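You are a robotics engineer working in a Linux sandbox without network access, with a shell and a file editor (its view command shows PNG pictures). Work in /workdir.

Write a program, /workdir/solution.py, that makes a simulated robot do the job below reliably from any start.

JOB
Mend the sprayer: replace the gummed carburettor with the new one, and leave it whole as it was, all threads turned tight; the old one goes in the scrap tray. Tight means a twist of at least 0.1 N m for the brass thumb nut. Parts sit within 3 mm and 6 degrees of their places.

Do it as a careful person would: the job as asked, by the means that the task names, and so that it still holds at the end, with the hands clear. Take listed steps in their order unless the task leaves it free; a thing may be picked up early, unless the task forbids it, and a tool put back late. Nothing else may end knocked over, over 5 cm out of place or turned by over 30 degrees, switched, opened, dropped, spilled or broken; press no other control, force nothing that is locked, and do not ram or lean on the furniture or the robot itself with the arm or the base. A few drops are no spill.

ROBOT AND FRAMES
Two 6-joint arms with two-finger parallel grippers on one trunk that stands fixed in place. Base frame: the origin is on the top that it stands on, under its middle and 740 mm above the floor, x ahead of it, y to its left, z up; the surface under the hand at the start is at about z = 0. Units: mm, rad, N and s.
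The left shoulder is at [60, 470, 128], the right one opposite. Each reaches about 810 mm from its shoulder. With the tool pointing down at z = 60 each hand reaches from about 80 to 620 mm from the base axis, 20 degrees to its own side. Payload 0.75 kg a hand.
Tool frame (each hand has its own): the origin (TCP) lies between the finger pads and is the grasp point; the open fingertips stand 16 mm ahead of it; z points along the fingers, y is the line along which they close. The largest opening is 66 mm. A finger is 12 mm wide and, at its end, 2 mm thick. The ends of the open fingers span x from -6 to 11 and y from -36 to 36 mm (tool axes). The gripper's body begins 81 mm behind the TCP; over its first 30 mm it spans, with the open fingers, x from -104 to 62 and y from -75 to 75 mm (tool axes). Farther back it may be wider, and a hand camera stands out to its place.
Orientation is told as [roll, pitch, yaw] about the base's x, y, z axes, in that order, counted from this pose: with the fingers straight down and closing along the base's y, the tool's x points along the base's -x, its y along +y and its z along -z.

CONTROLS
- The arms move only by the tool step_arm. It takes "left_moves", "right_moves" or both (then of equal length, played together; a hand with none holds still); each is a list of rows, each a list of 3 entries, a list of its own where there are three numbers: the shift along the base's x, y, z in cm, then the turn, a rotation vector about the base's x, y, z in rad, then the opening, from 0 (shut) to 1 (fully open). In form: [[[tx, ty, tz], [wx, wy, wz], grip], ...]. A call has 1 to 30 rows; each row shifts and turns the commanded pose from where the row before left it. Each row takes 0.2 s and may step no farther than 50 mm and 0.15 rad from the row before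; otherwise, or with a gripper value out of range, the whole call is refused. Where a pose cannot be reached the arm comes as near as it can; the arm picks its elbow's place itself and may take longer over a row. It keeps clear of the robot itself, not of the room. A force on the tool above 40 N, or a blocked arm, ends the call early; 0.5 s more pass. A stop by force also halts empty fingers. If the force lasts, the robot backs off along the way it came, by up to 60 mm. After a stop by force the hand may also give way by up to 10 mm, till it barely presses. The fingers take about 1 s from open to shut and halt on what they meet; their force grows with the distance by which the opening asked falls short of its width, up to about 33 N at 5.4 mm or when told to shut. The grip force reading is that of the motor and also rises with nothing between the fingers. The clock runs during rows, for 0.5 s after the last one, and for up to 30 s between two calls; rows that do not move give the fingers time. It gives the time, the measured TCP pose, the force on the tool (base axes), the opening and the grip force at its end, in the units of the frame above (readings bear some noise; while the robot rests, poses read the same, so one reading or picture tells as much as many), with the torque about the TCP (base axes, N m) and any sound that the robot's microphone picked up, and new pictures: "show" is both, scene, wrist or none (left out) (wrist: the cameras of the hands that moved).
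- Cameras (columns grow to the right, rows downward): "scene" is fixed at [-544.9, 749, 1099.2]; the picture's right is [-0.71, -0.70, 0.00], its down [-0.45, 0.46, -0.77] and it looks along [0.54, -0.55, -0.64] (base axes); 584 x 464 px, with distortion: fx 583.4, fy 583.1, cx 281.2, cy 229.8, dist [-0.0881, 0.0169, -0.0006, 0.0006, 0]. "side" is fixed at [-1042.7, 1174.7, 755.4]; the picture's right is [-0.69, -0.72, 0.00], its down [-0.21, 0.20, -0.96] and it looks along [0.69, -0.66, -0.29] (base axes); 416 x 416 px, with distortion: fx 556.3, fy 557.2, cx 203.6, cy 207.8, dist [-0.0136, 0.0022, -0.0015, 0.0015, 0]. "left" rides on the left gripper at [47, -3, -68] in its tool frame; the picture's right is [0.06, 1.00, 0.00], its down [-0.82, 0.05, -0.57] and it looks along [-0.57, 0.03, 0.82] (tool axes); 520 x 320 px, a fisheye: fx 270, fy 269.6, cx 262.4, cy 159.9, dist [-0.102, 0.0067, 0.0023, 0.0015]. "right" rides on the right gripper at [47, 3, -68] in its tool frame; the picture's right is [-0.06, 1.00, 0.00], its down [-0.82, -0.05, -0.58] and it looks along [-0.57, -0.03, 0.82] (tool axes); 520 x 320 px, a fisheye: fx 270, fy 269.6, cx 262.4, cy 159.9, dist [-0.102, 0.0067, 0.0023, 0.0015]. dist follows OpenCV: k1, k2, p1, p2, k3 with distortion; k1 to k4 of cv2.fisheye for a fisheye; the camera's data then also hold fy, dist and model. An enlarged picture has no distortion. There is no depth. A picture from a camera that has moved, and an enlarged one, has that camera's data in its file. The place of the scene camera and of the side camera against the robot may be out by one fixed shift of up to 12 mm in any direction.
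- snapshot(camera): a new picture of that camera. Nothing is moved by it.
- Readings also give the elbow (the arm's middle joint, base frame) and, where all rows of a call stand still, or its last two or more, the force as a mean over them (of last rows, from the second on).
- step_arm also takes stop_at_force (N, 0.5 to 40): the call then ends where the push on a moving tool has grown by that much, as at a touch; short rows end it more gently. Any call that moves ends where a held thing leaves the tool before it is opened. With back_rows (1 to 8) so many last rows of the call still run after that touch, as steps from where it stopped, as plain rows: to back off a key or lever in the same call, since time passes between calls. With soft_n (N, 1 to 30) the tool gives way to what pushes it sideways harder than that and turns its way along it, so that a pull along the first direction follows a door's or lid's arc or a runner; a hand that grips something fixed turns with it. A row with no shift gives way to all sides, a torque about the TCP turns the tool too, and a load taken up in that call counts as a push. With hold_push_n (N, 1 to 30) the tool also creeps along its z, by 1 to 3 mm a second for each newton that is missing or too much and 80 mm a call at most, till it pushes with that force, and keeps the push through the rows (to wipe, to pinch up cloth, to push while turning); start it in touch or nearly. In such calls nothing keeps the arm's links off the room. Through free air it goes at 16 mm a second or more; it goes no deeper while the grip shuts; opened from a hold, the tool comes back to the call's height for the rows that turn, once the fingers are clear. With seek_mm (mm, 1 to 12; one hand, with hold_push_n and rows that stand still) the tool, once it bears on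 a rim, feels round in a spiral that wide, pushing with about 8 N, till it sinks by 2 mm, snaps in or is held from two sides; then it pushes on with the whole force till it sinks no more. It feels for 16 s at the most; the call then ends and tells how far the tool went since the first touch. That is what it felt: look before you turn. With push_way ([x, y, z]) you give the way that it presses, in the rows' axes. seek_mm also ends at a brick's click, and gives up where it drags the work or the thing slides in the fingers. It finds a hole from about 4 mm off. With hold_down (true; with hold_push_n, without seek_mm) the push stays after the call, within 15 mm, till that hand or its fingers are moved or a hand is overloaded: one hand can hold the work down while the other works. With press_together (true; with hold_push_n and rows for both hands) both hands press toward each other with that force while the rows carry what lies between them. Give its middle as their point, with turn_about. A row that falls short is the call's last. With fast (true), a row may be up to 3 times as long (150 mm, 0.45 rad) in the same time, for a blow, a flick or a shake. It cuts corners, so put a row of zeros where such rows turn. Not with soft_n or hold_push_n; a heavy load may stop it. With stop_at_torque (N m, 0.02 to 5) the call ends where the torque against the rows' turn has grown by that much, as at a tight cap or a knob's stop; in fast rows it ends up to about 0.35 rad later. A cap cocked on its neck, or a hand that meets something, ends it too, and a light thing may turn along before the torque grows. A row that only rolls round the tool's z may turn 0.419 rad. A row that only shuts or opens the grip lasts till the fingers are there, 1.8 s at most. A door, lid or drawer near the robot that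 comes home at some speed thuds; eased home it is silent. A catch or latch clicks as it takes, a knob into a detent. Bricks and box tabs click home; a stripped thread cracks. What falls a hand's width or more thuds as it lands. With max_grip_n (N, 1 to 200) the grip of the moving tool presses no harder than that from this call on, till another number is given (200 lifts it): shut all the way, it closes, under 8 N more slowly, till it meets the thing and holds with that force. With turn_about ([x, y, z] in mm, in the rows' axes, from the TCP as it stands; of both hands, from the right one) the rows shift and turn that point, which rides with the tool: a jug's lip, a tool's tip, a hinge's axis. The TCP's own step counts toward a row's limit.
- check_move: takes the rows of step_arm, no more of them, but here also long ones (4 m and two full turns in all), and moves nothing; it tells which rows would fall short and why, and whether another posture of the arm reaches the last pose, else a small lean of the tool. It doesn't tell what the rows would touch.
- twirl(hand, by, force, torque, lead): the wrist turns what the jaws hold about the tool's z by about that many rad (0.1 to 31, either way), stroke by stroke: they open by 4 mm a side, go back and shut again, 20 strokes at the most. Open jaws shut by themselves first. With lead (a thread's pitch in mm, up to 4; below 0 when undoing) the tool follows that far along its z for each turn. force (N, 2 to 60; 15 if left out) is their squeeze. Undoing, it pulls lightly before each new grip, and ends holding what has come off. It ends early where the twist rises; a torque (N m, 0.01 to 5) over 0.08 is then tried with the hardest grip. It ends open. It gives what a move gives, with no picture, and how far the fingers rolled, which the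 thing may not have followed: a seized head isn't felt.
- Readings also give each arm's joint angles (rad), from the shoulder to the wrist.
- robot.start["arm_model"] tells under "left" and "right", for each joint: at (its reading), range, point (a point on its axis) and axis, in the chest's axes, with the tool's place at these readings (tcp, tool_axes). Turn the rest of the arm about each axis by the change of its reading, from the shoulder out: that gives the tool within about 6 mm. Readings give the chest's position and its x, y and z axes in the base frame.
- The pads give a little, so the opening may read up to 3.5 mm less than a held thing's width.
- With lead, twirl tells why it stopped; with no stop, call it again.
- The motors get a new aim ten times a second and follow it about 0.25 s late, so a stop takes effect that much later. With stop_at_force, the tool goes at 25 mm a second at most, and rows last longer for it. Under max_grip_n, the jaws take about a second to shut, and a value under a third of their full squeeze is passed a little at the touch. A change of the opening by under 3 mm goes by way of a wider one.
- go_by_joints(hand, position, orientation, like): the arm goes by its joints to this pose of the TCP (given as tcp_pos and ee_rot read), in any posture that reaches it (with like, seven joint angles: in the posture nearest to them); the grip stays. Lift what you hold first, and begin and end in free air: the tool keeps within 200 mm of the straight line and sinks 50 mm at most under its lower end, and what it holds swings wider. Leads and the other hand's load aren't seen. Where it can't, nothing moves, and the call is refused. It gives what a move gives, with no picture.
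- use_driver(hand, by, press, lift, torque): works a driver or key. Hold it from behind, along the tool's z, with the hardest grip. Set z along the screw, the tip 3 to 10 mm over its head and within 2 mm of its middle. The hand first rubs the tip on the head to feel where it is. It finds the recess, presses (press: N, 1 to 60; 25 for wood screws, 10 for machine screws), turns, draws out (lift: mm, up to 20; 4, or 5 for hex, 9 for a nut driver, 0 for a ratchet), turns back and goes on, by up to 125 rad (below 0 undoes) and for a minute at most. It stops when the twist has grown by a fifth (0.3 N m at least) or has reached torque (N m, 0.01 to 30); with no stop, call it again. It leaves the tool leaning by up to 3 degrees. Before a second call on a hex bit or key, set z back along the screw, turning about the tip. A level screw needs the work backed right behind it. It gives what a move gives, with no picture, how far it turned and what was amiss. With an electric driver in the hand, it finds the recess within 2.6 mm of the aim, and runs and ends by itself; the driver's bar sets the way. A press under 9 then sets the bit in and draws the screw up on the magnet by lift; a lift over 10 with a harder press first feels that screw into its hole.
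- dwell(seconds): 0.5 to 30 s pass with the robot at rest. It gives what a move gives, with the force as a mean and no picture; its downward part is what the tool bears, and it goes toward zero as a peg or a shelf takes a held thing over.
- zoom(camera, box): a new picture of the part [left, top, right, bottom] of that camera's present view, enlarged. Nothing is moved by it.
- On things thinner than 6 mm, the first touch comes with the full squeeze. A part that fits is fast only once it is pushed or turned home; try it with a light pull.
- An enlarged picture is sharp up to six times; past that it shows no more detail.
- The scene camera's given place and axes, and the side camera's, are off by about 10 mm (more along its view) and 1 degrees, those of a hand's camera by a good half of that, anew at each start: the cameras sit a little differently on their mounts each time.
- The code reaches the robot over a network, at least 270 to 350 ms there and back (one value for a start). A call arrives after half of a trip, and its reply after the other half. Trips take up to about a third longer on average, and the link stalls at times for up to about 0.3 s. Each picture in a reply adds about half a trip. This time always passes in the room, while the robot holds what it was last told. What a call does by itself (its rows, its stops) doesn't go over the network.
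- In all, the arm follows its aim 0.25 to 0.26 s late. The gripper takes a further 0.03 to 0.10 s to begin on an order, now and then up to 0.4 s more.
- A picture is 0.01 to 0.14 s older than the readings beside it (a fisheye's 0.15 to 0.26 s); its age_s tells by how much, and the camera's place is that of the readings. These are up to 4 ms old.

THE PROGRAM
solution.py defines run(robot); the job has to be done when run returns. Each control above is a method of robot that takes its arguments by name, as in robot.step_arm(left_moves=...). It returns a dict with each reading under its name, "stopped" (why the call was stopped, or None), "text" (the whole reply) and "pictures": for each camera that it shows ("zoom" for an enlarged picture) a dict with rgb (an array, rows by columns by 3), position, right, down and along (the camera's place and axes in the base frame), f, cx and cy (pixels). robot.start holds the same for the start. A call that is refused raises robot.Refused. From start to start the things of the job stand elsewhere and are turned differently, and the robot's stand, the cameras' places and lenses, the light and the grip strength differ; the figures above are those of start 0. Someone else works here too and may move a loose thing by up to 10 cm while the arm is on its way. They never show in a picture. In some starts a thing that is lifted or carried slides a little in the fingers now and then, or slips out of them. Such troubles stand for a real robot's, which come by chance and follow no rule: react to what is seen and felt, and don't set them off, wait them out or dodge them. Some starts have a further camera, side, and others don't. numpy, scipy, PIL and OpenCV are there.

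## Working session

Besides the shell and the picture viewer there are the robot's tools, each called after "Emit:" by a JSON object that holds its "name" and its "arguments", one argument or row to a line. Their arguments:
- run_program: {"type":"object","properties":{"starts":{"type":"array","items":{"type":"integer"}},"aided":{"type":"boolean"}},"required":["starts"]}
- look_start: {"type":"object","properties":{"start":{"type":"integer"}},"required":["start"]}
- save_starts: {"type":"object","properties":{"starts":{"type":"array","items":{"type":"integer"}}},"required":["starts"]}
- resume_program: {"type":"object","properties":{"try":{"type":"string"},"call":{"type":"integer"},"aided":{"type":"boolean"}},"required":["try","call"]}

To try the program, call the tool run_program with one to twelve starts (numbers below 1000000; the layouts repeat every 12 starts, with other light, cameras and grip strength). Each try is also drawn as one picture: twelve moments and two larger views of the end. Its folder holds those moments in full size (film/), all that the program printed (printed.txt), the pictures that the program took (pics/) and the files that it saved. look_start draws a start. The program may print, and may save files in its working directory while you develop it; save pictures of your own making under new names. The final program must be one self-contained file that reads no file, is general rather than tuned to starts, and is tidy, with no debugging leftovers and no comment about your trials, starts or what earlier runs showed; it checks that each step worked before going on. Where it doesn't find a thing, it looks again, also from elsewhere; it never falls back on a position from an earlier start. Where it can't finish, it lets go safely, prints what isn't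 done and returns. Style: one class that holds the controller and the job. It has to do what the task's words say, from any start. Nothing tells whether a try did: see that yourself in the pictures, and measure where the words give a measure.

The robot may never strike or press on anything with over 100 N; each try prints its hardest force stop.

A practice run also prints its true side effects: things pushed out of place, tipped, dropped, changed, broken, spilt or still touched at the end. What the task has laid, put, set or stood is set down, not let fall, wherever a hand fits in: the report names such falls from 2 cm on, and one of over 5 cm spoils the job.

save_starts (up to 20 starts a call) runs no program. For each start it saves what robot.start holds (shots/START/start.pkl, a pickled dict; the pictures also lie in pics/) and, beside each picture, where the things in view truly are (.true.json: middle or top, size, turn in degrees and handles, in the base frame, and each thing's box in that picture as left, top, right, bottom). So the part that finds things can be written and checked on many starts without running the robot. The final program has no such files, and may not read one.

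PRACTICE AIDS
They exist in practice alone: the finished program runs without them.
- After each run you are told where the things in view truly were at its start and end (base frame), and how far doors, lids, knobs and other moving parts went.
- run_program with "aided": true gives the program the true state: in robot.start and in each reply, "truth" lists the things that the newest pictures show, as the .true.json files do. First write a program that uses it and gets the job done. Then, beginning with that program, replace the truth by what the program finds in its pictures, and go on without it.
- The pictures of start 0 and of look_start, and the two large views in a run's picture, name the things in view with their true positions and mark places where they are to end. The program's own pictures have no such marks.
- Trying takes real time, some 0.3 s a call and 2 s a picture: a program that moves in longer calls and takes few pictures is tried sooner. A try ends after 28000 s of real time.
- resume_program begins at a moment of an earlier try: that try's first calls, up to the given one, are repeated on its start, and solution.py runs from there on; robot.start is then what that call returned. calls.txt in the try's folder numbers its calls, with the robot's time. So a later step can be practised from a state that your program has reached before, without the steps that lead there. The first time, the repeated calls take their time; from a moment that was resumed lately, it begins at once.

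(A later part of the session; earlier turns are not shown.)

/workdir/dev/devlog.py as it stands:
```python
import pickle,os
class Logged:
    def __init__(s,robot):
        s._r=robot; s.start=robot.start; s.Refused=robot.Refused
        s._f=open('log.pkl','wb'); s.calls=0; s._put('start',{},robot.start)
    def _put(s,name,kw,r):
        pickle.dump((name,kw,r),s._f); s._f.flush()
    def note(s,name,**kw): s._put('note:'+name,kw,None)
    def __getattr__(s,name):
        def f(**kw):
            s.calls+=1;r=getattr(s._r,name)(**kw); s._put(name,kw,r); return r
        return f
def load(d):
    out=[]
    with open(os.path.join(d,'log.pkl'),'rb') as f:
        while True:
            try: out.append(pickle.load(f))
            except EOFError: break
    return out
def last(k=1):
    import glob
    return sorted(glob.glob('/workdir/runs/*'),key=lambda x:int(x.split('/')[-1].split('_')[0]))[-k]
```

```bash
cd /workdir && sed -n 1010,1480p prog.py
```

```text
        q = joints(hand, T)
        q = q - joint_error(q, self.errors(hand))
        return bool((q > LEAST).all() and (q < MOST).all() and q[2] > CRANK + 0.3)

    def eased(self, hand, T):
        """T, leant about the TCP as far as it takes to keep the upper arm off a wall at the bench's end."""
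        x, y = unit(T[:2, 3] - shoulder(hand)[:2])
        leant = T
        for _ in range(40):
            if overhang(joints(hand, leant)) < self.edge[hand]:
                break
            leant = pose(T[:3, 3], twist((0, 0, 0, -0.02 * y, 0.02 * x, 0))[:3, :3] @ leant[:3, :3])
        return leant

    def ceiling(self, hand, T, z):
        """T raised to the height z, or as near to it as the arm gets."""
        while z > T[2, 3] and not self.reaches(hand, self.eased(hand, raised(T, z - T[2, 3]))):
            z -= 6
        return self.eased(hand, raised(T, max(z - T[2, 3], 0)))

    def hover(self, hand, T):
        return self.ceiling(hand, T, T[2, 3] + HOVER)

    def room(self, hand, poses, boxes, opening, load=()):
        """The least gap between the boxes and the arm, with the boxes that it carries, at these poses of the tool."""
        if not all(self.reaches(hand, T) for T in poses):
            return -999.0
        held = np.concatenate([np.zeros((0, 3))] + [skin(b) for b in load])
        balls = [arm_balls(hand, T, opening, joints(hand, T)) for T in poses]
        P = np.concatenate([P for P, _ in balls] + [carry(T, held) for T in poses])
        radii = np.concatenate([r for _, r in balls] + [np.zeros(len(held) * len(poses))])
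        wall = self.edge[hand] + 15 + SIDE[hand] * P[:, 1]
        return (np.minimum(distance(boxes, P), wall) - radii).min()

    def shaft(self, hand, T, boxes, opening, load=()):
        """The room on the way straight down to T."""
        if overhang(joints(hand, T)) > self.edge[hand] + 5:
            return -999.0
        return self.room(hand, [T] + [self.eased(hand, raised(T, dz)) for dz in (25, 50, 80)], boxes, opening, load)

    def best_grasp(self, hand, part, T):
        """The room that the best grasp of the part at T leaves, and that grasp."""
        boxes, here = self.obstacles(part), joints(hand, self.reading(hand))[5]
        rated = []
        for G in part.grasps:
            room = min(self.shaft(hand, T @ G, boxes, part.jaws), ROOM)
            bother = 20 * np.arccos(-G[2, 2]) + 0.3 * abs(joints(hand, T @ G)[5] - here)
            bother += 6 * (part.kind != "nut" and not self.reaches(self.main, self.engine(250) @ G))
            rated.append((room - bother, room, G))
        return max(rated, key=lambda r: r[0])[1:]

    def tray_spot(self, hand, part, held):
        """The room at the best place in the tray for a part held like that, and that place."""
        boxes = self.obstacles(part)
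        rated = []
        for x, y in ((0, 0), (14, 0), (-14, 0), (0, 8), (0, -8)):
            for turn in angles(12):
                spot = self.tray.T @ level(x, y, 4, turn)
                tool = spot @ inv(held)
                room = min(self.shaft(hand, tool, boxes, JAWS, placed(held, part.boxes)), ROOM)
                bother = 0.2 * np.hypot(x, y) + 0.5 * abs(joints(hand, tool)[5] - joints(hand, self.reading(hand))[5])
                rated.append((room - bother, room, spot))
        return max(rated, key=lambda r: r[0])[1:]

    def free_spot(self, part, taker=None):
        """A bare piece of the bench with room to put the held part down, and for the taker to pick it up."""
        hand = part.at
        boxes, held = self.obstacles(), placed(part.T, part.boxes)
        xy = ground(self.engine()[:2, 3], 330, 5)
        other = plan(self.overview, "other", xy, 0)
        size = 2 * int(max(np.linalg.norm(skin(b)[:, :2], axis=1).max() for b in part.boxes) / 5) + 5
        bare, foreign, around = (cv2.blur(np.float32(cells), (n, n), borderType=cv2.BORDER_CONSTANT)[::3, ::3].ravel()
                                 for cells, n in ((other < 0, size), (other > 0.5, size), (other > 0.5, size + 16)))
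        xy = xy[::3, ::3].reshape(-1, 2)
        cost = 0.6 * np.linalg.norm(xy - self.engine()[:2, 3], axis=1) + 400 * (1 - bare) + 1500 * around
        cost += 1e4 * ((bare < 0.5) | (foreign > 0.06))
        for h in {hand, taker or hand}:
            reach = np.linalg.norm(xy - shoulder(h)[:2], axis=1)
            cost += abs(reach - np.clip(reach, 260, 400)) + 1e4 * ((reach > 580) | (reach < 180))
        near = [(thing.T, 115 if thing is self.tray else 70) for thing in self.things[:-1] if thing.at == "bench"]
        for T, least in near + [(T, 70) for T in self.taken]:
            gap = np.linalg.norm(xy - T[:2, 3], axis=1) - least
            cost += np.maximum(50 - gap, 0) * 2 + 1e4 * (gap < 0)
        here = joints(hand, self.reading(hand))[5]
        best = (0.0, None)
        for i in np.argsort(cost)[:min((cost < 1e4).sum(), 120)]:
            spots = [level(*xy[i], 0, turn) for turn in angles(12)]
            for spot in sorted(spots, key=lambda S: abs(joints(hand, S @ inv(part.T))[5] - here)):
                room = self.shaft(hand, spot @ inv(part.T), boxes, part.jaws, held)
                if taker and room > best[0]:
                    room = min(room, self.best_grasp(taker, part, spot)[0])
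                if room > best[0]:
                    best = (room, spot)
                if room >= (ROOM if taker else 1.6 * ROOM):
                    return spot
        if best[1] is None:
            raise RuntimeError(f"there is no free place for the {part.name}")
        return best[1]

    def way(self, hand, start, goal, cruise, turn, bow):
        """Tool poses that go up to the cruising height, across in an arc that bows sideways, and down to the goal."""
        leans = [rotvec(rz(-heading(T)) @ T[:3, :3] @ DOWN) for T in (start, goal)]
        d = goal[:3, 3] - start[:3, 3]
        aside = bow * unit(np.array([-d[1], d[0], 0]))
        poses = [start]
        for s in np.linspace(0, 1, int(max((np.linalg.norm(d) + 2 * abs(bow)) / 27, abs(turn) / 0.135)) + 2):
            lean = Rotation.from_rotvec(leans[0] * (1 - s) + leans[1] * s).as_matrix()
            T = pose(start[:3, 3] + s * d + np.sin(np.pi * s) * aside, rz(heading(start) + s * turn) @ lean @ DOWN)
            poses.append(self.ceiling(hand, raised(T, min(start[2, 3], goal[2, 3]) - T[2, 3]), max(T[2, 3], cruise)))
        return poses + [goal]

    def travel(self, hand, goal):
        """Takes the hand to the goal by the lowest way that leaves room, with the other hand out of the way."""
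        if apart(self.tool(OTHER[hand]), self.home(OTHER[hand])) > 40:
            self.rest(OTHER[hand])
        self.follow(hand, goal)

    def follow(self, hand, goal):
        start, part = self.tool(hand), self.load(hand)
        boxes, held = self.obstacles(), placed(part.T, part.boxes) if part else ()
        opening = max(self.opening(hand), self.grip[hand] * JAWS)
        need = min(1.3 * ROOM, *(abs(self.room(hand, [T], boxes, opening, held)) for T in (start, goal))) - 2
        a, b = joints(hand, start), joints(hand, goal)
        turn = SIDE[hand] * (b[0] - a[0] - b[5] + a[5])
        turn += wrap(heading(goal) - heading(start) - turn)
        best = (-999.0, None)
        for bow in (0, 60, -60, 130, -130):
            for cruise in (0, 150, 210, 280, 330):
                poses = self.way(hand, start, goal, cruise, turn, bow)
                room = self.room(hand, poses[2:-1], boxes, opening, held)
                best = max(best, (room, poses), key=lambda r: r[0])
                if room >= need:
                    break
            if best[0] >= need:
                break
        if best[0] < min(need, 3):
            raise RuntimeError("there is no free way for the hand")
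        read = [self.as_read(hand, T) for T in best[1]]
        self.play(hand, [step for A, B in zip(read, read[1:]) if np.linalg.norm(A - B) > 1e-3
                         for step in steps(*between(A, B), pace=32)])

    @staticmethod
    def home(hand):
        return downward(300, -410 * SIDE[hand], 325)

    def rest(self, hand):
        self.follow(hand, self.home(hand))

    # ------------------------------------------------------------ moving

    def play(self, hand, moves, **options):
        """Plays shifts and turns, or, for a plain number, sets the jaws; tells whether an asked-for stop ended it."""
        for i in range(0, len(moves), 30):
            rows, told = [], self.told[hand]
            for move in moves[i:i + 30]:
                if np.isscalar(move):
                    self.grip[hand], move = move / JAWS, np.zeros((2, 3))
                rows.append([(move[0] / 10).tolist(), move[1].tolist(), float(self.grip[hand])])
                told = Rotation.from_rotvec(move[1]).as_matrix() @ told
            self.now = self.robot.step_arm(**{hand + "_moves": rows}, **options)
            stopped = self.now["stopped"]
            felt = bool(stopped) and "stop_at_force" in options and "changed by" in stopped
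            self.told[hand] = told if felt or not stopped else self.reading(hand)[:3, :3]
            if felt or (stopped and "stop_at_torque" in options and "torque" in stopped):
                return True
            if stopped and "upper arm" in stopped:
                self.edge[hand] = overhang(joints(hand, self.tool(hand))) - 15
            if stopped:
                raise RuntimeError(stopped)
        return False

    def gap(self, hand, T):
        return between(self.reading(hand), self.as_read(hand, self.eased(hand, T)))

    def go(self, hand, T):
        self.play(hand, steps(*self.gap(hand, T), pace=18))

    def rise(self, hand, z, pace=25):
        here = self.tool(hand)
        lift, turn = between(here, self.ceiling(hand, here, z))
        if lift[2] > 3:
            self.play(hand, steps(lift, turn, pace))

    def right_up(self, hand, T, height):
        """Takes out, on the way down to that height over T, any lean that the tool needs higher up."""
        if np.linalg.norm(between(self.tool(hand), T)[1]) > 0.06:
            self.play(hand, steps(*self.gap(hand, raised(T, height)), pace=3), stop_at_force=12)

    def aim(self, hand, T, within, height=3):
        """Brings the tool to T from above, so that the joints' friction is the same as on the way down that follows."""
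        up = np.array([0, 0, 10.0])
        for k in range(8):
            d, w = self.gap(hand, T)
            near = np.linalg.norm(d[:2]) < within + 0.05 * k and abs(d[2]) < height
            if k and near and np.linalg.norm(w) < 0.015 * (1 + within):
                return
            gain = 1.0 if k < 2 else 0.8
            self.play(hand, steps(gain * d + up, gain * w, 12) + steps(-up, pace=2.5))

    # ------------------------------------------------------------ where the hands are

    def reading(self, hand):
        e = self.now[hand + "_ee_rot"]
        return pose(self.now[hand + "_tcp_pos"], rz(e[2]) @ ry(e[1]) @ rx(e[0]) @ DOWN)

    def opening(self, hand):
        return self.now[hand + "_opening"]

    def errors(self, hand, belief=None):
        belief = self.belief if belief is None else belief
        return belief[:15] if hand == "left" else belief[15:30]

    def tool(self, hand):
        q = joints(hand, self.reading(hand))
        return forward(hand, q + joint_error(q, self.errors(hand)))

    def as_read(self, hand, T):
        true = q = joints(hand, T)
        for _ in range(3):
            q = true - joint_error(q, self.errors(hand))
        return forward(hand, q)

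    def eye(self, hand, belief=None):
        return twist(self.errors(hand, belief)[9:]) @ self.mount[hand]

    def camera(self, view, belief=None):
        q = view.joints + joint_error(view.joints, self.errors(view.hand, belief))
        return forward(view.hand, q) @ self.eye(view.hand, belief)

    def engine(self, z=0.0, belief=None):
        x, y, yaw = (self.belief if belief is None else belief)[30:]
        return level(x, y, z, yaw)

    # ------------------------------------------------------------ seeing

    def find_mount(self, hand, picture):
        """Finds where the hand's camera sits from how it sees the fingers; tells how well they match."""
        view = make_view(picture)
        given = inv(self.reading(hand)) @ view.pose
        shape = finger_shape(self.opening(hand))
        P, D = shape[0].lines[::2, :3], shape[0].lines[::2, 3:]
        _, n = edge_pixels(view, inv(given), P, D)
        s = np.arange(-15, 15.1, 1.5)
        shifts = np.stack(np.meshgrid(s, s, s), -1).reshape(-1, 3)
        grey = cv2.GaussianBlur(view.tone[..., 2], (0, 0), 1.3)
        uv = project(view, carry(inv(given), P - shifts[:, None]))
        score = np.tanh(abs(sample(grey, uv + 2.5 * n) - sample(grey, uv - 2.5 * n)) * 1.5).mean(1)
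        fits = []
        for _ in range(4):
            shift = shifts[score.argmax()]
            score[np.linalg.norm(shifts - shift, axis=1) < 3] = 0
            T = inv(pose(shift) @ given)
            fits.append(fit(view, T, shape, T, sigmas(5, 5, 5, 0.02, 0.02, 0.02)))
        best = max(fits, key=lambda f: f.score)
        self.mount[hand] = inv(best.T)
        return best.score

    def paint(self, camera, view):
        """Gives the view its colours; the bench has the commonest tint between the two arms' feet."""
        uv, seen = lookup(view, ground((120, 0), 400, 8)[:, 32:68], 0)
        tints = sample(view.tone, uv)[seen]
        counts = np.histogram2d(tints[:, 0], tints[:, 1], 120, [[-1.2, 1.2]] * 2)[0]
        self.tints[camera] = self.tints.get(camera, 0) + cv2.GaussianBlur(counts, (0, 0), 1.5)
        view.colours = colours(view, np.array(divmod(self.tints[camera].argmax(), 120)) * 0.02 - 1.19)
        return view

    def look(self, hand, load=True):
        """A new picture of that hand's camera, blind where the fingers and their load are."""
        view = make_view(self.robot.snapshot(camera=hand)["pictures"][hand])
        view.hand, view.joints = hand, joints(hand, self.reading(hand))
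        view.pose = self.camera(view)
        view.blind = finger_mask(view, self.eye(hand), self.opening(hand))
        rows, columns = np.indices(view.blind.shape)
        view.blind |= np.hypot(columns - view.c[0], rows - view.c[1]) > 0.93 * view.f[0]
        part = self.load(hand)
        if part and load:
            view.blind |= covered(view, placed(self.tool(hand) @ part.T, part.boxes))
        return self.paint(hand, view)

    def unmasked(self, views, but=None):
        """The views by the newest belief, blind where they show a known thing other than that one."""
        views = [SimpleNamespace(**{**vars(view), "pose": self.camera(view)}) for view in views]
        for view in views:
            view.blind = view.blind | covered(view, self.obstacles(but))
        return views

    def find(self, thing, views, near, radius):
        """Looks for a thing on the bench by its colours."""
        cell = 8 if thing is self.leaflet else 4 if thing is self.tray else 2.5
        T, score = search(self.unmasked(views, thing), thing.pattern, near[:2, 3], radius, cell, thing.turns)
        if score < 0.3:
            thing.at, thing.T = "lost", near
            return False
        if thing is self.filter and abs(wrap(yaw_of(T) - yaw_of(near))) > np.pi / 2:
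            T = T @ level(0, 0, 0, np.pi)
        thing.at, thing.T = "bench", T
        return True

    def stays(self, tray, view):
        """Whether as much of the tray as the view shows is where it was; if not, it counts as lost."""
        views, xy = self.unmasked([view], tray), tray.T[:2, 3]
        there = search(views, tray.pattern, xy, 13, 4, yaw_of(tray.T) + np.array([-0.13, 0, 0.13]))[1]
        if there < max(0.8 * search(views, tray.pattern, xy, 130, 4, tray.turns)[1], 0.08):
            tray.at = "lost"
        return tray.at == "bench"

    def locate(self, view, shape, where, fixed, least=0.55):
        """Finds shape near where(belief), learns the arm's errors from it and returns its pose, or None.

        Of a thing that is not fixed, only its height and that it lies level tell about the arm.
        """
        def expected(belief):
            return inv(self.camera(view, belief)) @ where(belief)

        T0 = expected(self.belief)
        J = np.array([untwist(inv(T0) @ expected(self.belief + e)) for e in np.eye(33) * 1e-5]).T / 1e-5
        spread = J @ self.spread @ J.T + sigmas(0.4, 0.4, 0.6, 0.006, 0.006, 0.006)
        prior = spread if fixed else spread + sigmas(4, 4, 0, 0, 0, 0.12)
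        depth = np.linalg.norm(T0[:3, 3])
        reach = np.clip(2.5 * np.sqrt(prior[0, 0] + prior[1, 1]) * view.f[0] / depth, 8, 40)
        turn, near = np.sqrt(prior[5, 5]), np.sqrt(prior[2, 2]) / depth
        turns = np.linspace(-2, 2, 2 * min(int(turn / 0.04), 4) + 1) * turn if turn > 0.04 else [0]
        scales = 1 + np.array([-1, 0, 1]) * near if near > 0.03 else [1]
        starts = [T0] + slide(view, T0, shape, int(reach), turns, scales)[:3]
        best = max((fit(view, T, shape, T0, prior) for T in starts), key=lambda f: f.score - 0.004 * f.doubt)
        if best.score < least:
            return None
        if not fixed:
            spread = spread + sigmas(100, 100, 0, 0, 0, 3)
        weight = np.linalg.inv(spread + np.linalg.inv(best.information + np.eye(6) * 1e-6))
        self.belief = self.belief + self.spread @ J.T @ np.linalg.solve(spread, untwist(inv(T0) @ best.T))
        self.spread = self.spread - self.spread @ J.T @ weight @ J @ self.spread
        return self.camera(view) @ best.T

    def measure(self, part, view):
        """Finds the exact place of a part that lies on the bench."""
        T = self.locate(view, part.shape(), lambda _: part.T, False)
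        if T is not None:
            part.T = lying(part, T)
        return T is not None

    def inspect(self, hand, view=None):
        """Checks that the engine's top holds the parts that it should, and notes again where it is."""
        on = [part for part in self.parts if part.at == "engine"]
        flat = [part for part in on if part.kind != "nut"][-1:]
        top = flat[0].seat[2, 3] + flat[0].height if flat else CARB_Z
        shape = [] if flat else flange_shape(0)
        for part in flat + [part for part in on if part.kind == "nut"]:
            shape += part.shape(part.seat[2, 3] - top, part.seat[0, 3])
        shape += stud_shape(0, STUD_TIP - top)
        self.spread[30:, 30:] += sigmas(0.3, 0.3, 0.003)
        return self.locate(view or self.look(hand), shape, lambda belief: self.engine(top, belief), True) is not None

    def sits(self, part, within=2):
        """Whether the part is seen that close over its seat."""
        view = self.look(self.main)
        seat = inv(view.pose) @ self.engine() @ part.seat
        spread = sigmas(0.7, 0.7, within, 0.01, 0.01, 0.01)
        best = max((fit(view, seat @ level(0, 0, z), part.shape(), seat, spread) for z in np.arange(0, within, 3)),
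                   key=lambda f: f.score)
        return best.score > 0.5 and abs((inv(seat) @ best.T)[2, 3]) < within

    def look_around(self, hand, place):
        """Six pictures in a circle, from over a place."""
        views = []
        out = place[:2, 3] - shoulder(hand)[:2]
        turns = np.linspace(-2.6, 2.6, 6) * (1 if joints(hand, self.reading(hand))[5] * SIDE[hand] > 0 else -1)
        self.travel(hand, downward(*place[:3, 3], np.arctan2(out[1], out[0]) + turns[0]))
        views.append(self.look(hand))
        for turn in np.diff(turns):
            self.play(hand, self.roll(hand, -turn))
            views.append(self.look(hand))
        return views

    def lookout(self, hand, T, short=0.0):
        """A pose high over T, or as near to that as the hand gets at this height."""
        out = T[:2, 3] - shoulder(hand)[:2]
        xy = shoulder(hand)[:2] + unit(out) * np.clip(np.linalg.norm(out) - short, 310, 435)
        return downward(*xy, 315, np.arctan2(out[1], out[0]))

    def find_engine(self, hand, guess):
        self.travel(hand, self.lookout(hand, guess, 50))
        view = self.look(hand)
        T, score = search([view], ENGINE_TOP, guess[:2, 3], 130, 2.5, angles(24, np.pi))
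        if score < 0.35:
            return False
        if self.main is None:
            self.belief[30:] = *T[:2, 3], yaw_of(T)
            self.spread[30:, 30:] = sigmas(25, 25, 0.15)
        if not self.inspect(hand, view):
            return False
        self.overview.append(view)
        return True

    def guesses(self):
        """Places where the engine may stand: by the fixed cameras, then by the hands' own."""
        middle = np.array([200.0, 0.0])
        views = [self.paint(camera, make_view(picture))
                 for camera, picture in self.robot.start["pictures"].items() if camera not in SIDE]
        found = [search([view], ENGINE_FAR, middle, 400, 6, angles(24)) for view in views]
        yield from (T for T, _ in sorted(found, key=lambda f: -f[1]))
        for hand in SIDE:
            for view in self.look_around(hand, self.lookout(hand, level(*middle, 0))):
                T, score = search([view], ENGINE_TOP, middle, 300, 2.5, angles(24, np.pi))
                if score > 0.35:
                    yield T

    def survey(self):
        """Finds the engine with both hands' cameras, then looks round the bench from above it."""
        if self.main is None:
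            for hand in SIDE:
                self.find_mount(hand, self.robot.start["pictures"][hand])
            for guess in self.guesses():
                if self.find_engine("left" if guess[1, 3] < 0 else "right", guess):
                    break
            else:
                raise RuntimeError("the engine is not found")
            self.main = "left" if self.engine()[1, 3] > 0 else "right"
        if not self.find_engine(self.main, self.engine()):
            raise RuntimeError("the engine is not seen again")
        views = self.look_around(self.main, self.lookout(self.main, self.engine()))
        for view in views:
            self.inspect(self.main, view)
        for view in views:
            view.pose = self.camera(view)
        self.belief[32] = yaw_of(search(views, COWL, self.engine()[:2, 3], 6, 3, self.belief[32] + angles(2))[0])
        views += self.overview[:2]
        for thing in (self.leaflet, self.tray, self.new):
            self.find(thing, views, self.engine(), 450)
        self.overview = self.unmasked(views)
        for hand in SIDE:
            self.find_edge(hand)
        for thing in (self.tray, self.new):
            if thing.at == "lost":
                self.seek(thing)

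    def find_edge(self, hand):
        """Notes how far the bench goes on beyond that arm's foot."""
        ys = np.arange(FOOT, 665, 6)
        xy = np.stack(np.meshgrid(np.arange(170, 330, 8.0), -SIDE[hand] * ys), -1)
        bare = plan(self.overview, "other", xy, 0).mean(1) < -0.3
        self.edge[hand] = ys[max(np.cumprod(bare).sum() - 7, 0)]

    def on_studs(self, part):
        """Looks whether a part that was lost over the engine has come down on the studs."""
        if apart(part.T, self.engine()) > 60:
            return False
        hand = self.main
        self.travel(hand, self.wound(self.engine(262), 0))
        part.at = "engine"
        if not (self.inspect(hand) and self.sits(part, THREAD + 2 if part.kind == "nut" else 2)):
            part.at = "lost"
        return part.at == "engine"

    def seek(self, thing):
        """Looks for a lost thing: on its seat, round its last place, then all over the bench."""
        if any(thing is part for part in self.parts) and self.on_studs(thing):
            return
        nearer = min(SIDE, key=lambda h: np.linalg.norm(thing.T[:2, 3] - shoulder(h)[:2]))
        for hand, place, radius in ((nearer, thing.T, 200), (self.main, self.engine(), 450), (OTHER[self.main], self.engine(), 450)):
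            if self.find(thing, self.look_around(hand, self.lookout(hand, place)), thing.T, radius):
                return
        raise RuntimeError(f"the {thing.name} is not found")


def run(robot):
    Mechanic(robot).work()
```

```bash
cd /workdir; cat dev/dbg2.py; cat dev/wrapper.py; ls runs/023_start106 runs/024_start101; ls runs/023_start106/pics | wc -l; ls runs/024_start101/pics | wc -l
```

```text
import pickle,os,sys,time,numpy as np,cv2
sys.path.insert(0,'/workdir');sys.path.insert(0,'/workdir/dev')
import prog
from prog import *
from devlog import Logged
np.set_printoptions(precision=1,suppress=True,linewidth=220)
def ang(T):return np.degrees(Rotation.from_matrix(T[:3,:3]@DOWN).as_euler('xyz'))
def xyy(T):return np.r_[T[:3,3],np.degrees(yaw_of(T))]
class Log:
    f=None;n=0;dir='fits';fits=[]
def log(*a):
    print(*a,file=Log.f or sys.stdout,flush=True)
_fit=prog.fit
def fit_(view,T,shape,prior,spread,*a):
    r=_fit(view,T,shape,prior,spread,*a);Log.fits.append((view,shape,prior,r));return r
prog.fit=fit_
_search=prog.search
def search_(views,pattern,centre,radius,cell,turns):
    t=time.time();T,s=_search(views,pattern,centre,radius,cell,turns);log('    search',len(views),pattern[0][0],'%.2f'%s,xyy(T),'%.1fs'%(time.time()-t));return T,s
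prog.search=search_
def draw(tag):
    if not Log.fits:return
    view,shape,prior,b=max(Log.fits,key=lambda f:f[3].score-.004*f[3].doubt);Log.fits=[]
    x=untwist(inv(prior)@b.T)
    log('    fit',Log.n,tag,'%.2f'%b.score,'doubt %.1f'%b.doubt,x[:3],np.degrees(x[3:]))
    if Log.dir:
        im=cv2.resize(view.rgb,None,fx=2,fy=2,interpolation=cv2.INTER_CUBIC)
        P,_=outline(view,b.T,shape)
        for p in (project(view,carry(b.T,P))+.5)*2-.5:cv2.circle(im,(int(round(p[0])),int(round(p[1]))),1,(0,255,0),-1)
        os.makedirs(Log.dir,exist_ok=True);cv2.imwrite('%s/%03d_%s.jpg'%(Log.dir,Log.n,tag.replace(' ','_')),im[...,::-1])
    Log.n+=1
class Dbg(Mechanic):
    first=0;last=99
    def play(s,h,moves,**o):
        f=sys._getframe(1).f_code.co_name
        if f in('go','rise'):f=sys._getframe(2).f_code.co_name+'.'+f
        try:return Mechanic.play(s,h,moves,**o)
        finally:
            r=s.now;T=s.tool(h)
            log('%3d t=%.0f %s %s n=%d'%(s.robot.calls,r['t'],h[0],f,len(moves)),T[:3,3],ang(T),'F',np.array(r[h+'_force']),'Mz',r[h+'_ft_torque'][2],'o',r[h+'_opening'],'g',r[h+'_grip_force'],(r['stopped'] or '')[11:75],*[l for l in r['text'].split('\n') if not l.startswith(('left','right','chest','t:','stopped'))])
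    def jobs(s):return Mechanic.jobs(s)[s.first:s.last]
    def persist(s,what,*a):
        names=[j[0] for j in Mechanic.jobs(s)]
        if what in names and hasattr(s.robot,'_r'):
            pickle.dump({k:v for k,v in vars(s).items() if k not in('robot','first','last')},open('ck%d.pkl'%names.index(what),'wb'))
        log('==',what,'calls',s.robot.calls,'t=%.0f'%s.now['t'],'real %.0f'%(time.time()-s.t0))
        return Mechanic.persist(s,what,*a)
    def recover(s):
        log('RECOVER',[(p.name,p.at) for p in s.things]);Mechanic.recover(s)
for name in('locate','check_hold','sits','find_mount'):
    def wrapm(name):
        def f(s,*a,**k):
            Log.fits=[];tag=name if name!='locate' else sys._getframe(1).f_code.co_name
            try:return getattr(Mechanic,name)(s,*a,**k)
            finally:
                draw(tag)
                if name=='check_hold':log('      held',a[0].T[:3,3],ang(a[0].T))
        return f
    setattr(Dbg,name,wrapm(name))
def main(robot,ck=None,first=0,last=99,cls=Dbg,calls=0):
    Log.f=open('trace.txt','w');Log.n=0
    m=cls(Logged(robot));m.first,m.last=first,last;m.robot.calls=calls
    if ck:
        vars(m).update(pickle.load(open(ck,'rb')))
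        if 't' in robot.start:m.now=robot.start
    m.t0=time.time()
    m.work();log('END real %.0f'%(time.time()-m.t0))
    return m
import sys
sys.path.insert(0,'/workdir/dev')
import dbg2
def run(robot):dbg2.main(robot)
runs/023_start106:
calls.txt
ck0.pkl
ck1.pkl
ck2.pkl
ck3.pkl
ck4.pkl
ck5.pkl
ck6.pkl
film
film.png
fits
log.pkl
pics
printed.txt
solution.py
trace.txt

runs/024_start101:
calls.txt
ck0.pkl
ck1.pkl
ck2.pkl
ck3.pkl
ck4.pkl
ck5.pkl
ck6.pkl
film
film.png
fits
log.pkl
pics
printed.txt
solution.py
trace.txt
786
522
```

```bash
cd /workdir && python3 -c "
import json
d=json.load(open('shots/0/pics/000_scene.true.json')) if __import__('os').path.exists('shots/0/pics/000_scene.true.json') else None
for t in (d if isinstance(d,list) else d.get('things',d)): print(t)
" | cut -c1-300; cat dev/devlog.py; cat dev/t13.py; cat tr.sh
```

```text
{'name': 'new carburettor', 'centre': [179.0, -92.0, 15.0], 'size': [57.0, 57.0, 30.0], 'yaw': -15.0, 'tilt': 0, 'foot_top_z': [0.0, 30.0], 'box': [292, 272, 312, 296]}
{'name': 'cream filter housing', 'centre': [145.0, 60.0, 178.0], 'size': [76.0, 56.0, 12.0], 'yaw': -90.0, 'tilt': 0, 'foot_top_z': [172.0, 184.0], 'box': [252, 270, 290, 287]}
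{'name': 'black filter cover', 'centre': [145.0, 60.0, 194.0], 'size': [76.0, 56.0, 20.0], 'yaw': -90.0, 'tilt': 0, 'foot_top_z': [184.0, 204.0], 'box': [252, 251, 291, 284]}
{'name': 'brass thumb nut', 'centre': [145.0, 82.0, 211.0], 'size': [20.0, 19.0, 15.0], 'yaw': -90.0, 'tilt': 0, 'foot_top_z': [204.0, 219.0], 'box': [259, 260, 268, 270]}
{'name': 'brass thumb nut', 'centre': [145.0, 38.0, 211.0], 'size': [20.0, 19.0, 15.0], 'yaw': -90.0, 'tilt': 0, 'foot_top_z': [204.0, 219.0], 'box': [273, 252, 282, 261]}
{'name': 'gummed carburettor', 'centre': [141.0, 60.0, 157.0], 'size': [57.0, 57.0, 30.0], 'yaw': -90.0, 'tilt': 0, 'foot_top_z': [142.0, 172.0], 'box': [258, 278, 284, 292]}
{'name': 'scrap tray', 'top': [37.0, -207.0, 4.0], 'size': [130.0, 110.0], 'yaw': 125.0}
{'name': 'carburettor leaflet', 'centre': [435.0, 63.0, 133.0], 'size': [420.0, 193.0, 265.0], 'yaw': -80.0, 'tilt': 0, 'foot_top_z': [0.0, 265.0], 'box': [106, 146, 268, 321]}
{'name': 'scrap tray', 'centre': [37.0, -207.0, 12.0], 'size': [140.0, 120.0, 24.0], 'yaw': 125.0, 'tilt': 0, 'foot_top_z': [0.0, 24.0], 'box': [349, 266, 397, 315]}
import pickle,os
class Logged:
    def __init__(s,robot):
        s._r=robot; s.start=robot.start; s.Refused=robot.Refused
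        s._f=open('log.pkl','wb'); s.calls=0; s._put('start',{},robot.start)
    def _put(s,name,kw,r):
        pickle.dump((name,kw,r),s._f); s._f.flush()
    def note(s,name,**kw): s._put('note:'+name,kw,None)
    def __getattr__(s,name):
        def f(**kw):
            s.calls+=1;r=getattr(s._r,name)(**kw); s._put(name,kw,r); return r
        return f
def load(d):
    out=[]
    with open(os.path.join(d,'log.pkl'),'rb') as f:
        while True:
            try: out.append(pickle.load(f))
            except EOFError: break
    return out
def last(k=1):
    import glob
    return sorted(glob.glob('/workdir/runs/*'),key=lambda x:int(x.split('/')[-1].split('_')[0]))[-k]
import sys;sys.path.insert(0,'/workdir/dev')
from dbg2 import *
import devlog
from types import SimpleNamespace as NS
L=devlog.load('runs/021_start99')
m=Mechanic(NS(start=L[0][2]));vars(m).update(pickle.load(open('runs/021_start99/ck4.pkl','rb')));m.edge={h:568 for h in SIDE}
m.old.at='left';m.old.T=pose((3.7,.2,31.2),rz(-np.pi/2)@DOWN)
for i in (143,157,171,185,200):
    m.now=L[i-1][2];m.robot.snapshot=lambda camera:L[i][2]
    for d in ((0,0),(4,-13),(30,0),(0,30),(-30,0),(0,-30),(60,0),(0,60),(-60,0),(0,-60),(70,70),(-70,-70)):
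        m.tray.at='bench';m.tray.T=level(235+d[0],390+d[1],0,np.pi/2);Log.f=open('/dev/null','w')
        print(d,int(m.stays(m.tray,m.look('left'))),end=' ')
    print()
#!/bin/bash
# tr.sh [k-th last run] : path of trace
ls -dt /workdir/runs/*/ | sed -n ${1:-1}p
```

```bash
cd /workdir && grep -n "check_hold\|held\|==\|RECOVER" runs/024_start101/trace.txt | head -70 | cut -c1-150; ls runs/024_start101/fits | head -80 | tr '\n' ' '
```

```text
1:== find the sprayer calls 0 t=0 real 0
29:== take off the first nut calls 17 t=40 real 54
68:    fit 11 check_hold 0.84 doubt 1.1 [ 2.  -0.4  1.2] [-0.1  0.   0. ]
69:      held [-1.  -0.4 17.8] [ 0.1  0.  -0. ]
71:    fit 12 check_hold 0.80 doubt 0.0 [-0.1 -0.1  0.3] [-0. -0.  0.]
72:      held [-0.9 -0.5 17.4] [ 0.1 -0.  -0.1]
79:== take off the second nut calls 65 t=176 real 150
115:    fit 14 check_hold 0.72 doubt 0.6 [ 1.6 -0.2  0.4] [-0.   0.4  0. ]
116:      held [-0.6 -0.2 18.6] [ 0.   0.4 -0. ]
118:    fit 15 check_hold 0.96 doubt 0.0 [ 0.  -0.2  0.2] [-0.  -0.2 -0. ]
119:      held [-0.6 -0.3 18.5] [ 0.1  0.3 -0. ]
126:== take off the air filter calls 110 t=291 real 235
139:    fit 17 check_hold 0.89 doubt 0.5 [-0.1 -0.3  1. ] [-0.4  0.2 -0.3]
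140:      held [ 1.2 -0.  17.8] [  0.4   0.3 180. ]
142:    fit 18 check_hold 0.68 doubt 4.1 [ 0.3  0.3 -1.5] [ 1.6 -0.8  0.1]
143:      held [ 1.5 -0.3 19.3] [ -1.2  -0.4 179.9]
149:RECOVER [('gummed carburettor', 'engine'), ('new carburettor', 'bench'), ('air filter', 'right'), ('thumb nut', 'bench'), ('thumb nut', 'bench'), 
153:    fit 19 check_hold 0.80 doubt 1.6 [-0.   0.4 -0.1] [ 1.   0.  -0.3]
154:      held [ 1.5 -0.8 19.4] [  -2.2   -0.4 -179.8]
160:RECOVER [('gummed carburettor', 'engine'), ('new carburettor', 'bench'), ('air filter', 'right'), ('thumb nut', 'bench'), ('thumb nut', 'bench'), 
164:    fit 20 check_hold 0.76 doubt 0.1 [-0.1  0.2 -0.2] [-0.1  0.5  0.2]
165:      held [ 1.4 -0.9 19.7] [ -2.1   0.  179.9]
171:RECOVER [('gummed carburettor', 'engine'), ('new carburettor', 'bench'), ('air filter', 'right'), ('thumb nut', 'bench'), ('thumb nut', 'bench'), 
175:    fit 21 check_hold 0.77 doubt 0.2 [-0.1  0.   0.1] [ 0.3 -0.2 -0. ]
176:      held [ 1.3 -1.  19.6] [ -2.5  -0.1 180. ]
182:RECOVER [('gummed carburettor', 'engine'), ('new carburettor', 'bench'), ('air filter', 'right'), ('thumb nut', 'bench'), ('thumb nut', 'bench'), 
186:    fit 22 check_hold 0.90 doubt 0.1 [-0.  -0.1  0.2] [-0.1  0.1  0.1]
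187:      held [ 1.3 -0.9 19.4] [ -2.3  -0.1 179.9]
194:== put the gummed carburettor in the scrap tray calls 167 t=416 real 352
204:    fit 24 check_hold 0.92 doubt 1.1 [0.6 0.4 1.4] [-0.3  0.1 -0.3]
205:      held [ 2.7 -0.1 30.9] [ 0.3 -0.4 90. ]
210:    fit 25 check_hold 0.88 doubt 0.2 [-0.2 -0.5  0.3] [-0.6  0.3  0.1]
211:      held [ 3.2  0.1 30.6] [ 0.9 -0.1 89.9]
220:== fit the new carburettor calls 188 t=457 real 390
235:    fit 28 check_hold 0.86 doubt 0.7 [-0.6  0.6  0.3] [-0.1 -0.1 -0. ]
236:      held [ 3.8  0.1 30.4] [  0.   -0.1 -90.2]
238:    fit 29 check_hold 0.47 doubt 5.7 [-0.9  1.4 -4.9] [ 1.8 -0.1  0.2]
239:      held [ 5.2 -0.8 35.2] [ -1.8  -0.1 -90.4]
248:    fit 30 check_hold 0.79 doubt 4.5 [ 1.  -1.1 -4.4] [ 0.1 -0.4 -0.1]
249:      held [ 4.3  0.3 39.6] [ -1.8  -0.5 -90.3]
253:== refit the air filter calls 217 t=518 real 444
327:RECOVER [('gummed carburettor', 'tray'), ('new carburettor', 'engine'), ('air filter', 'lost'), ('thumb nut', 'bench'), ('thumb nut', 'bench'), ('
409:RECOVER [('gummed carburettor', 'tray'), ('new carburettor', 'engine'), ('air filter', 'bench'), ('thumb nut', 'bench'), ('thumb nut', 'bench'), (
482:RECOVER [('gummed carburettor', 'tray'), ('new carburettor', 'engine'), ('air filter', 'bench'), ('thumb nut', 'bench'), ('thumb nut', 'bench'), (
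549:RECOVER [('gummed carburettor', 'tray'), ('new carburettor', 'engine'), ('air filter', 'lost'), ('thumb nut', 'bench'), ('thumb nut', 'bench'), ('
629:RECOVER [('gummed carburettor', 'tray'), ('new carburettor', 'engine'), ('air filter', 'bench'), ('thumb nut', 'bench'), ('thumb nut', 'bench'), (
702:== clear the left hand calls 721 t=1260 real 1073
704:== clear the right hand calls 722 t=1262 real 1074
000_find_mount.jpg 001_find_mount.jpg 002_inspect.jpg 003_inspect.jpg 004_inspect.jpg 005_inspect.jpg 006_inspect.jpg 007_inspect.jpg 008_inspect.jpg 009_inspect.jpg 010_inspect.jpg 011_check_hold.jpg 012_check_hold.jpg 013_inspect.jpg 014_check_hold.jpg 015_check_hold.jpg 016_inspect.jpg 017_check_hold.jpg 018_check_hold.jpg 019_check_hold.jpg 020_check_hold.jpg 021_check_hold.jpg 022_check_hold.jpg 023_inspect.jpg 024_check_hold.jpg 025_check_hold.jpg 026_measure.jpg 027_measure.jpg 028_check_hold.jpg 029_check_hold.jpg 030_check_hold.jpg 031_inspect.jpg 032_measure.jpg 033_measure.jpg 034_measure.jpg 035_measure.jpg 036_measure.jpg 037_measure.jpg 038_measure.jpg 039_measure.jpg 040_measure.jpg 041_measure.jpg 042_measure.jpg 043_measure.jpg 044_measure.jpg 045_measure.jpg 046_measure.jpg 047_measure.jpg 048_measure.jpg 049_measure.jpg 050_measure.jpg 051_measure.jpg 052_measure.jpg 053_measure.jpg 054_measure.jpg 055_measure.jpg 056_measure.jpg 057_measure.jpg 058_measure.jpg 059_measure.jpg 060_measure.jpg 061_measure.jpg 062_measure.jpg 063_measure.jpg 064_measure.jpg 065_measure.jpg 066_measure.jpg 067_measure.jpg 068_measure.jpg 069_measure.jpg 070_measure.jpg 071_measure.jpg 072_measure.jpg 073_measure.jpg 074_measure.jpg 075_measure.jpg 076_measure.jpg 077_measure.jpg 078_measure.jpg 079_measure.jpg 
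```

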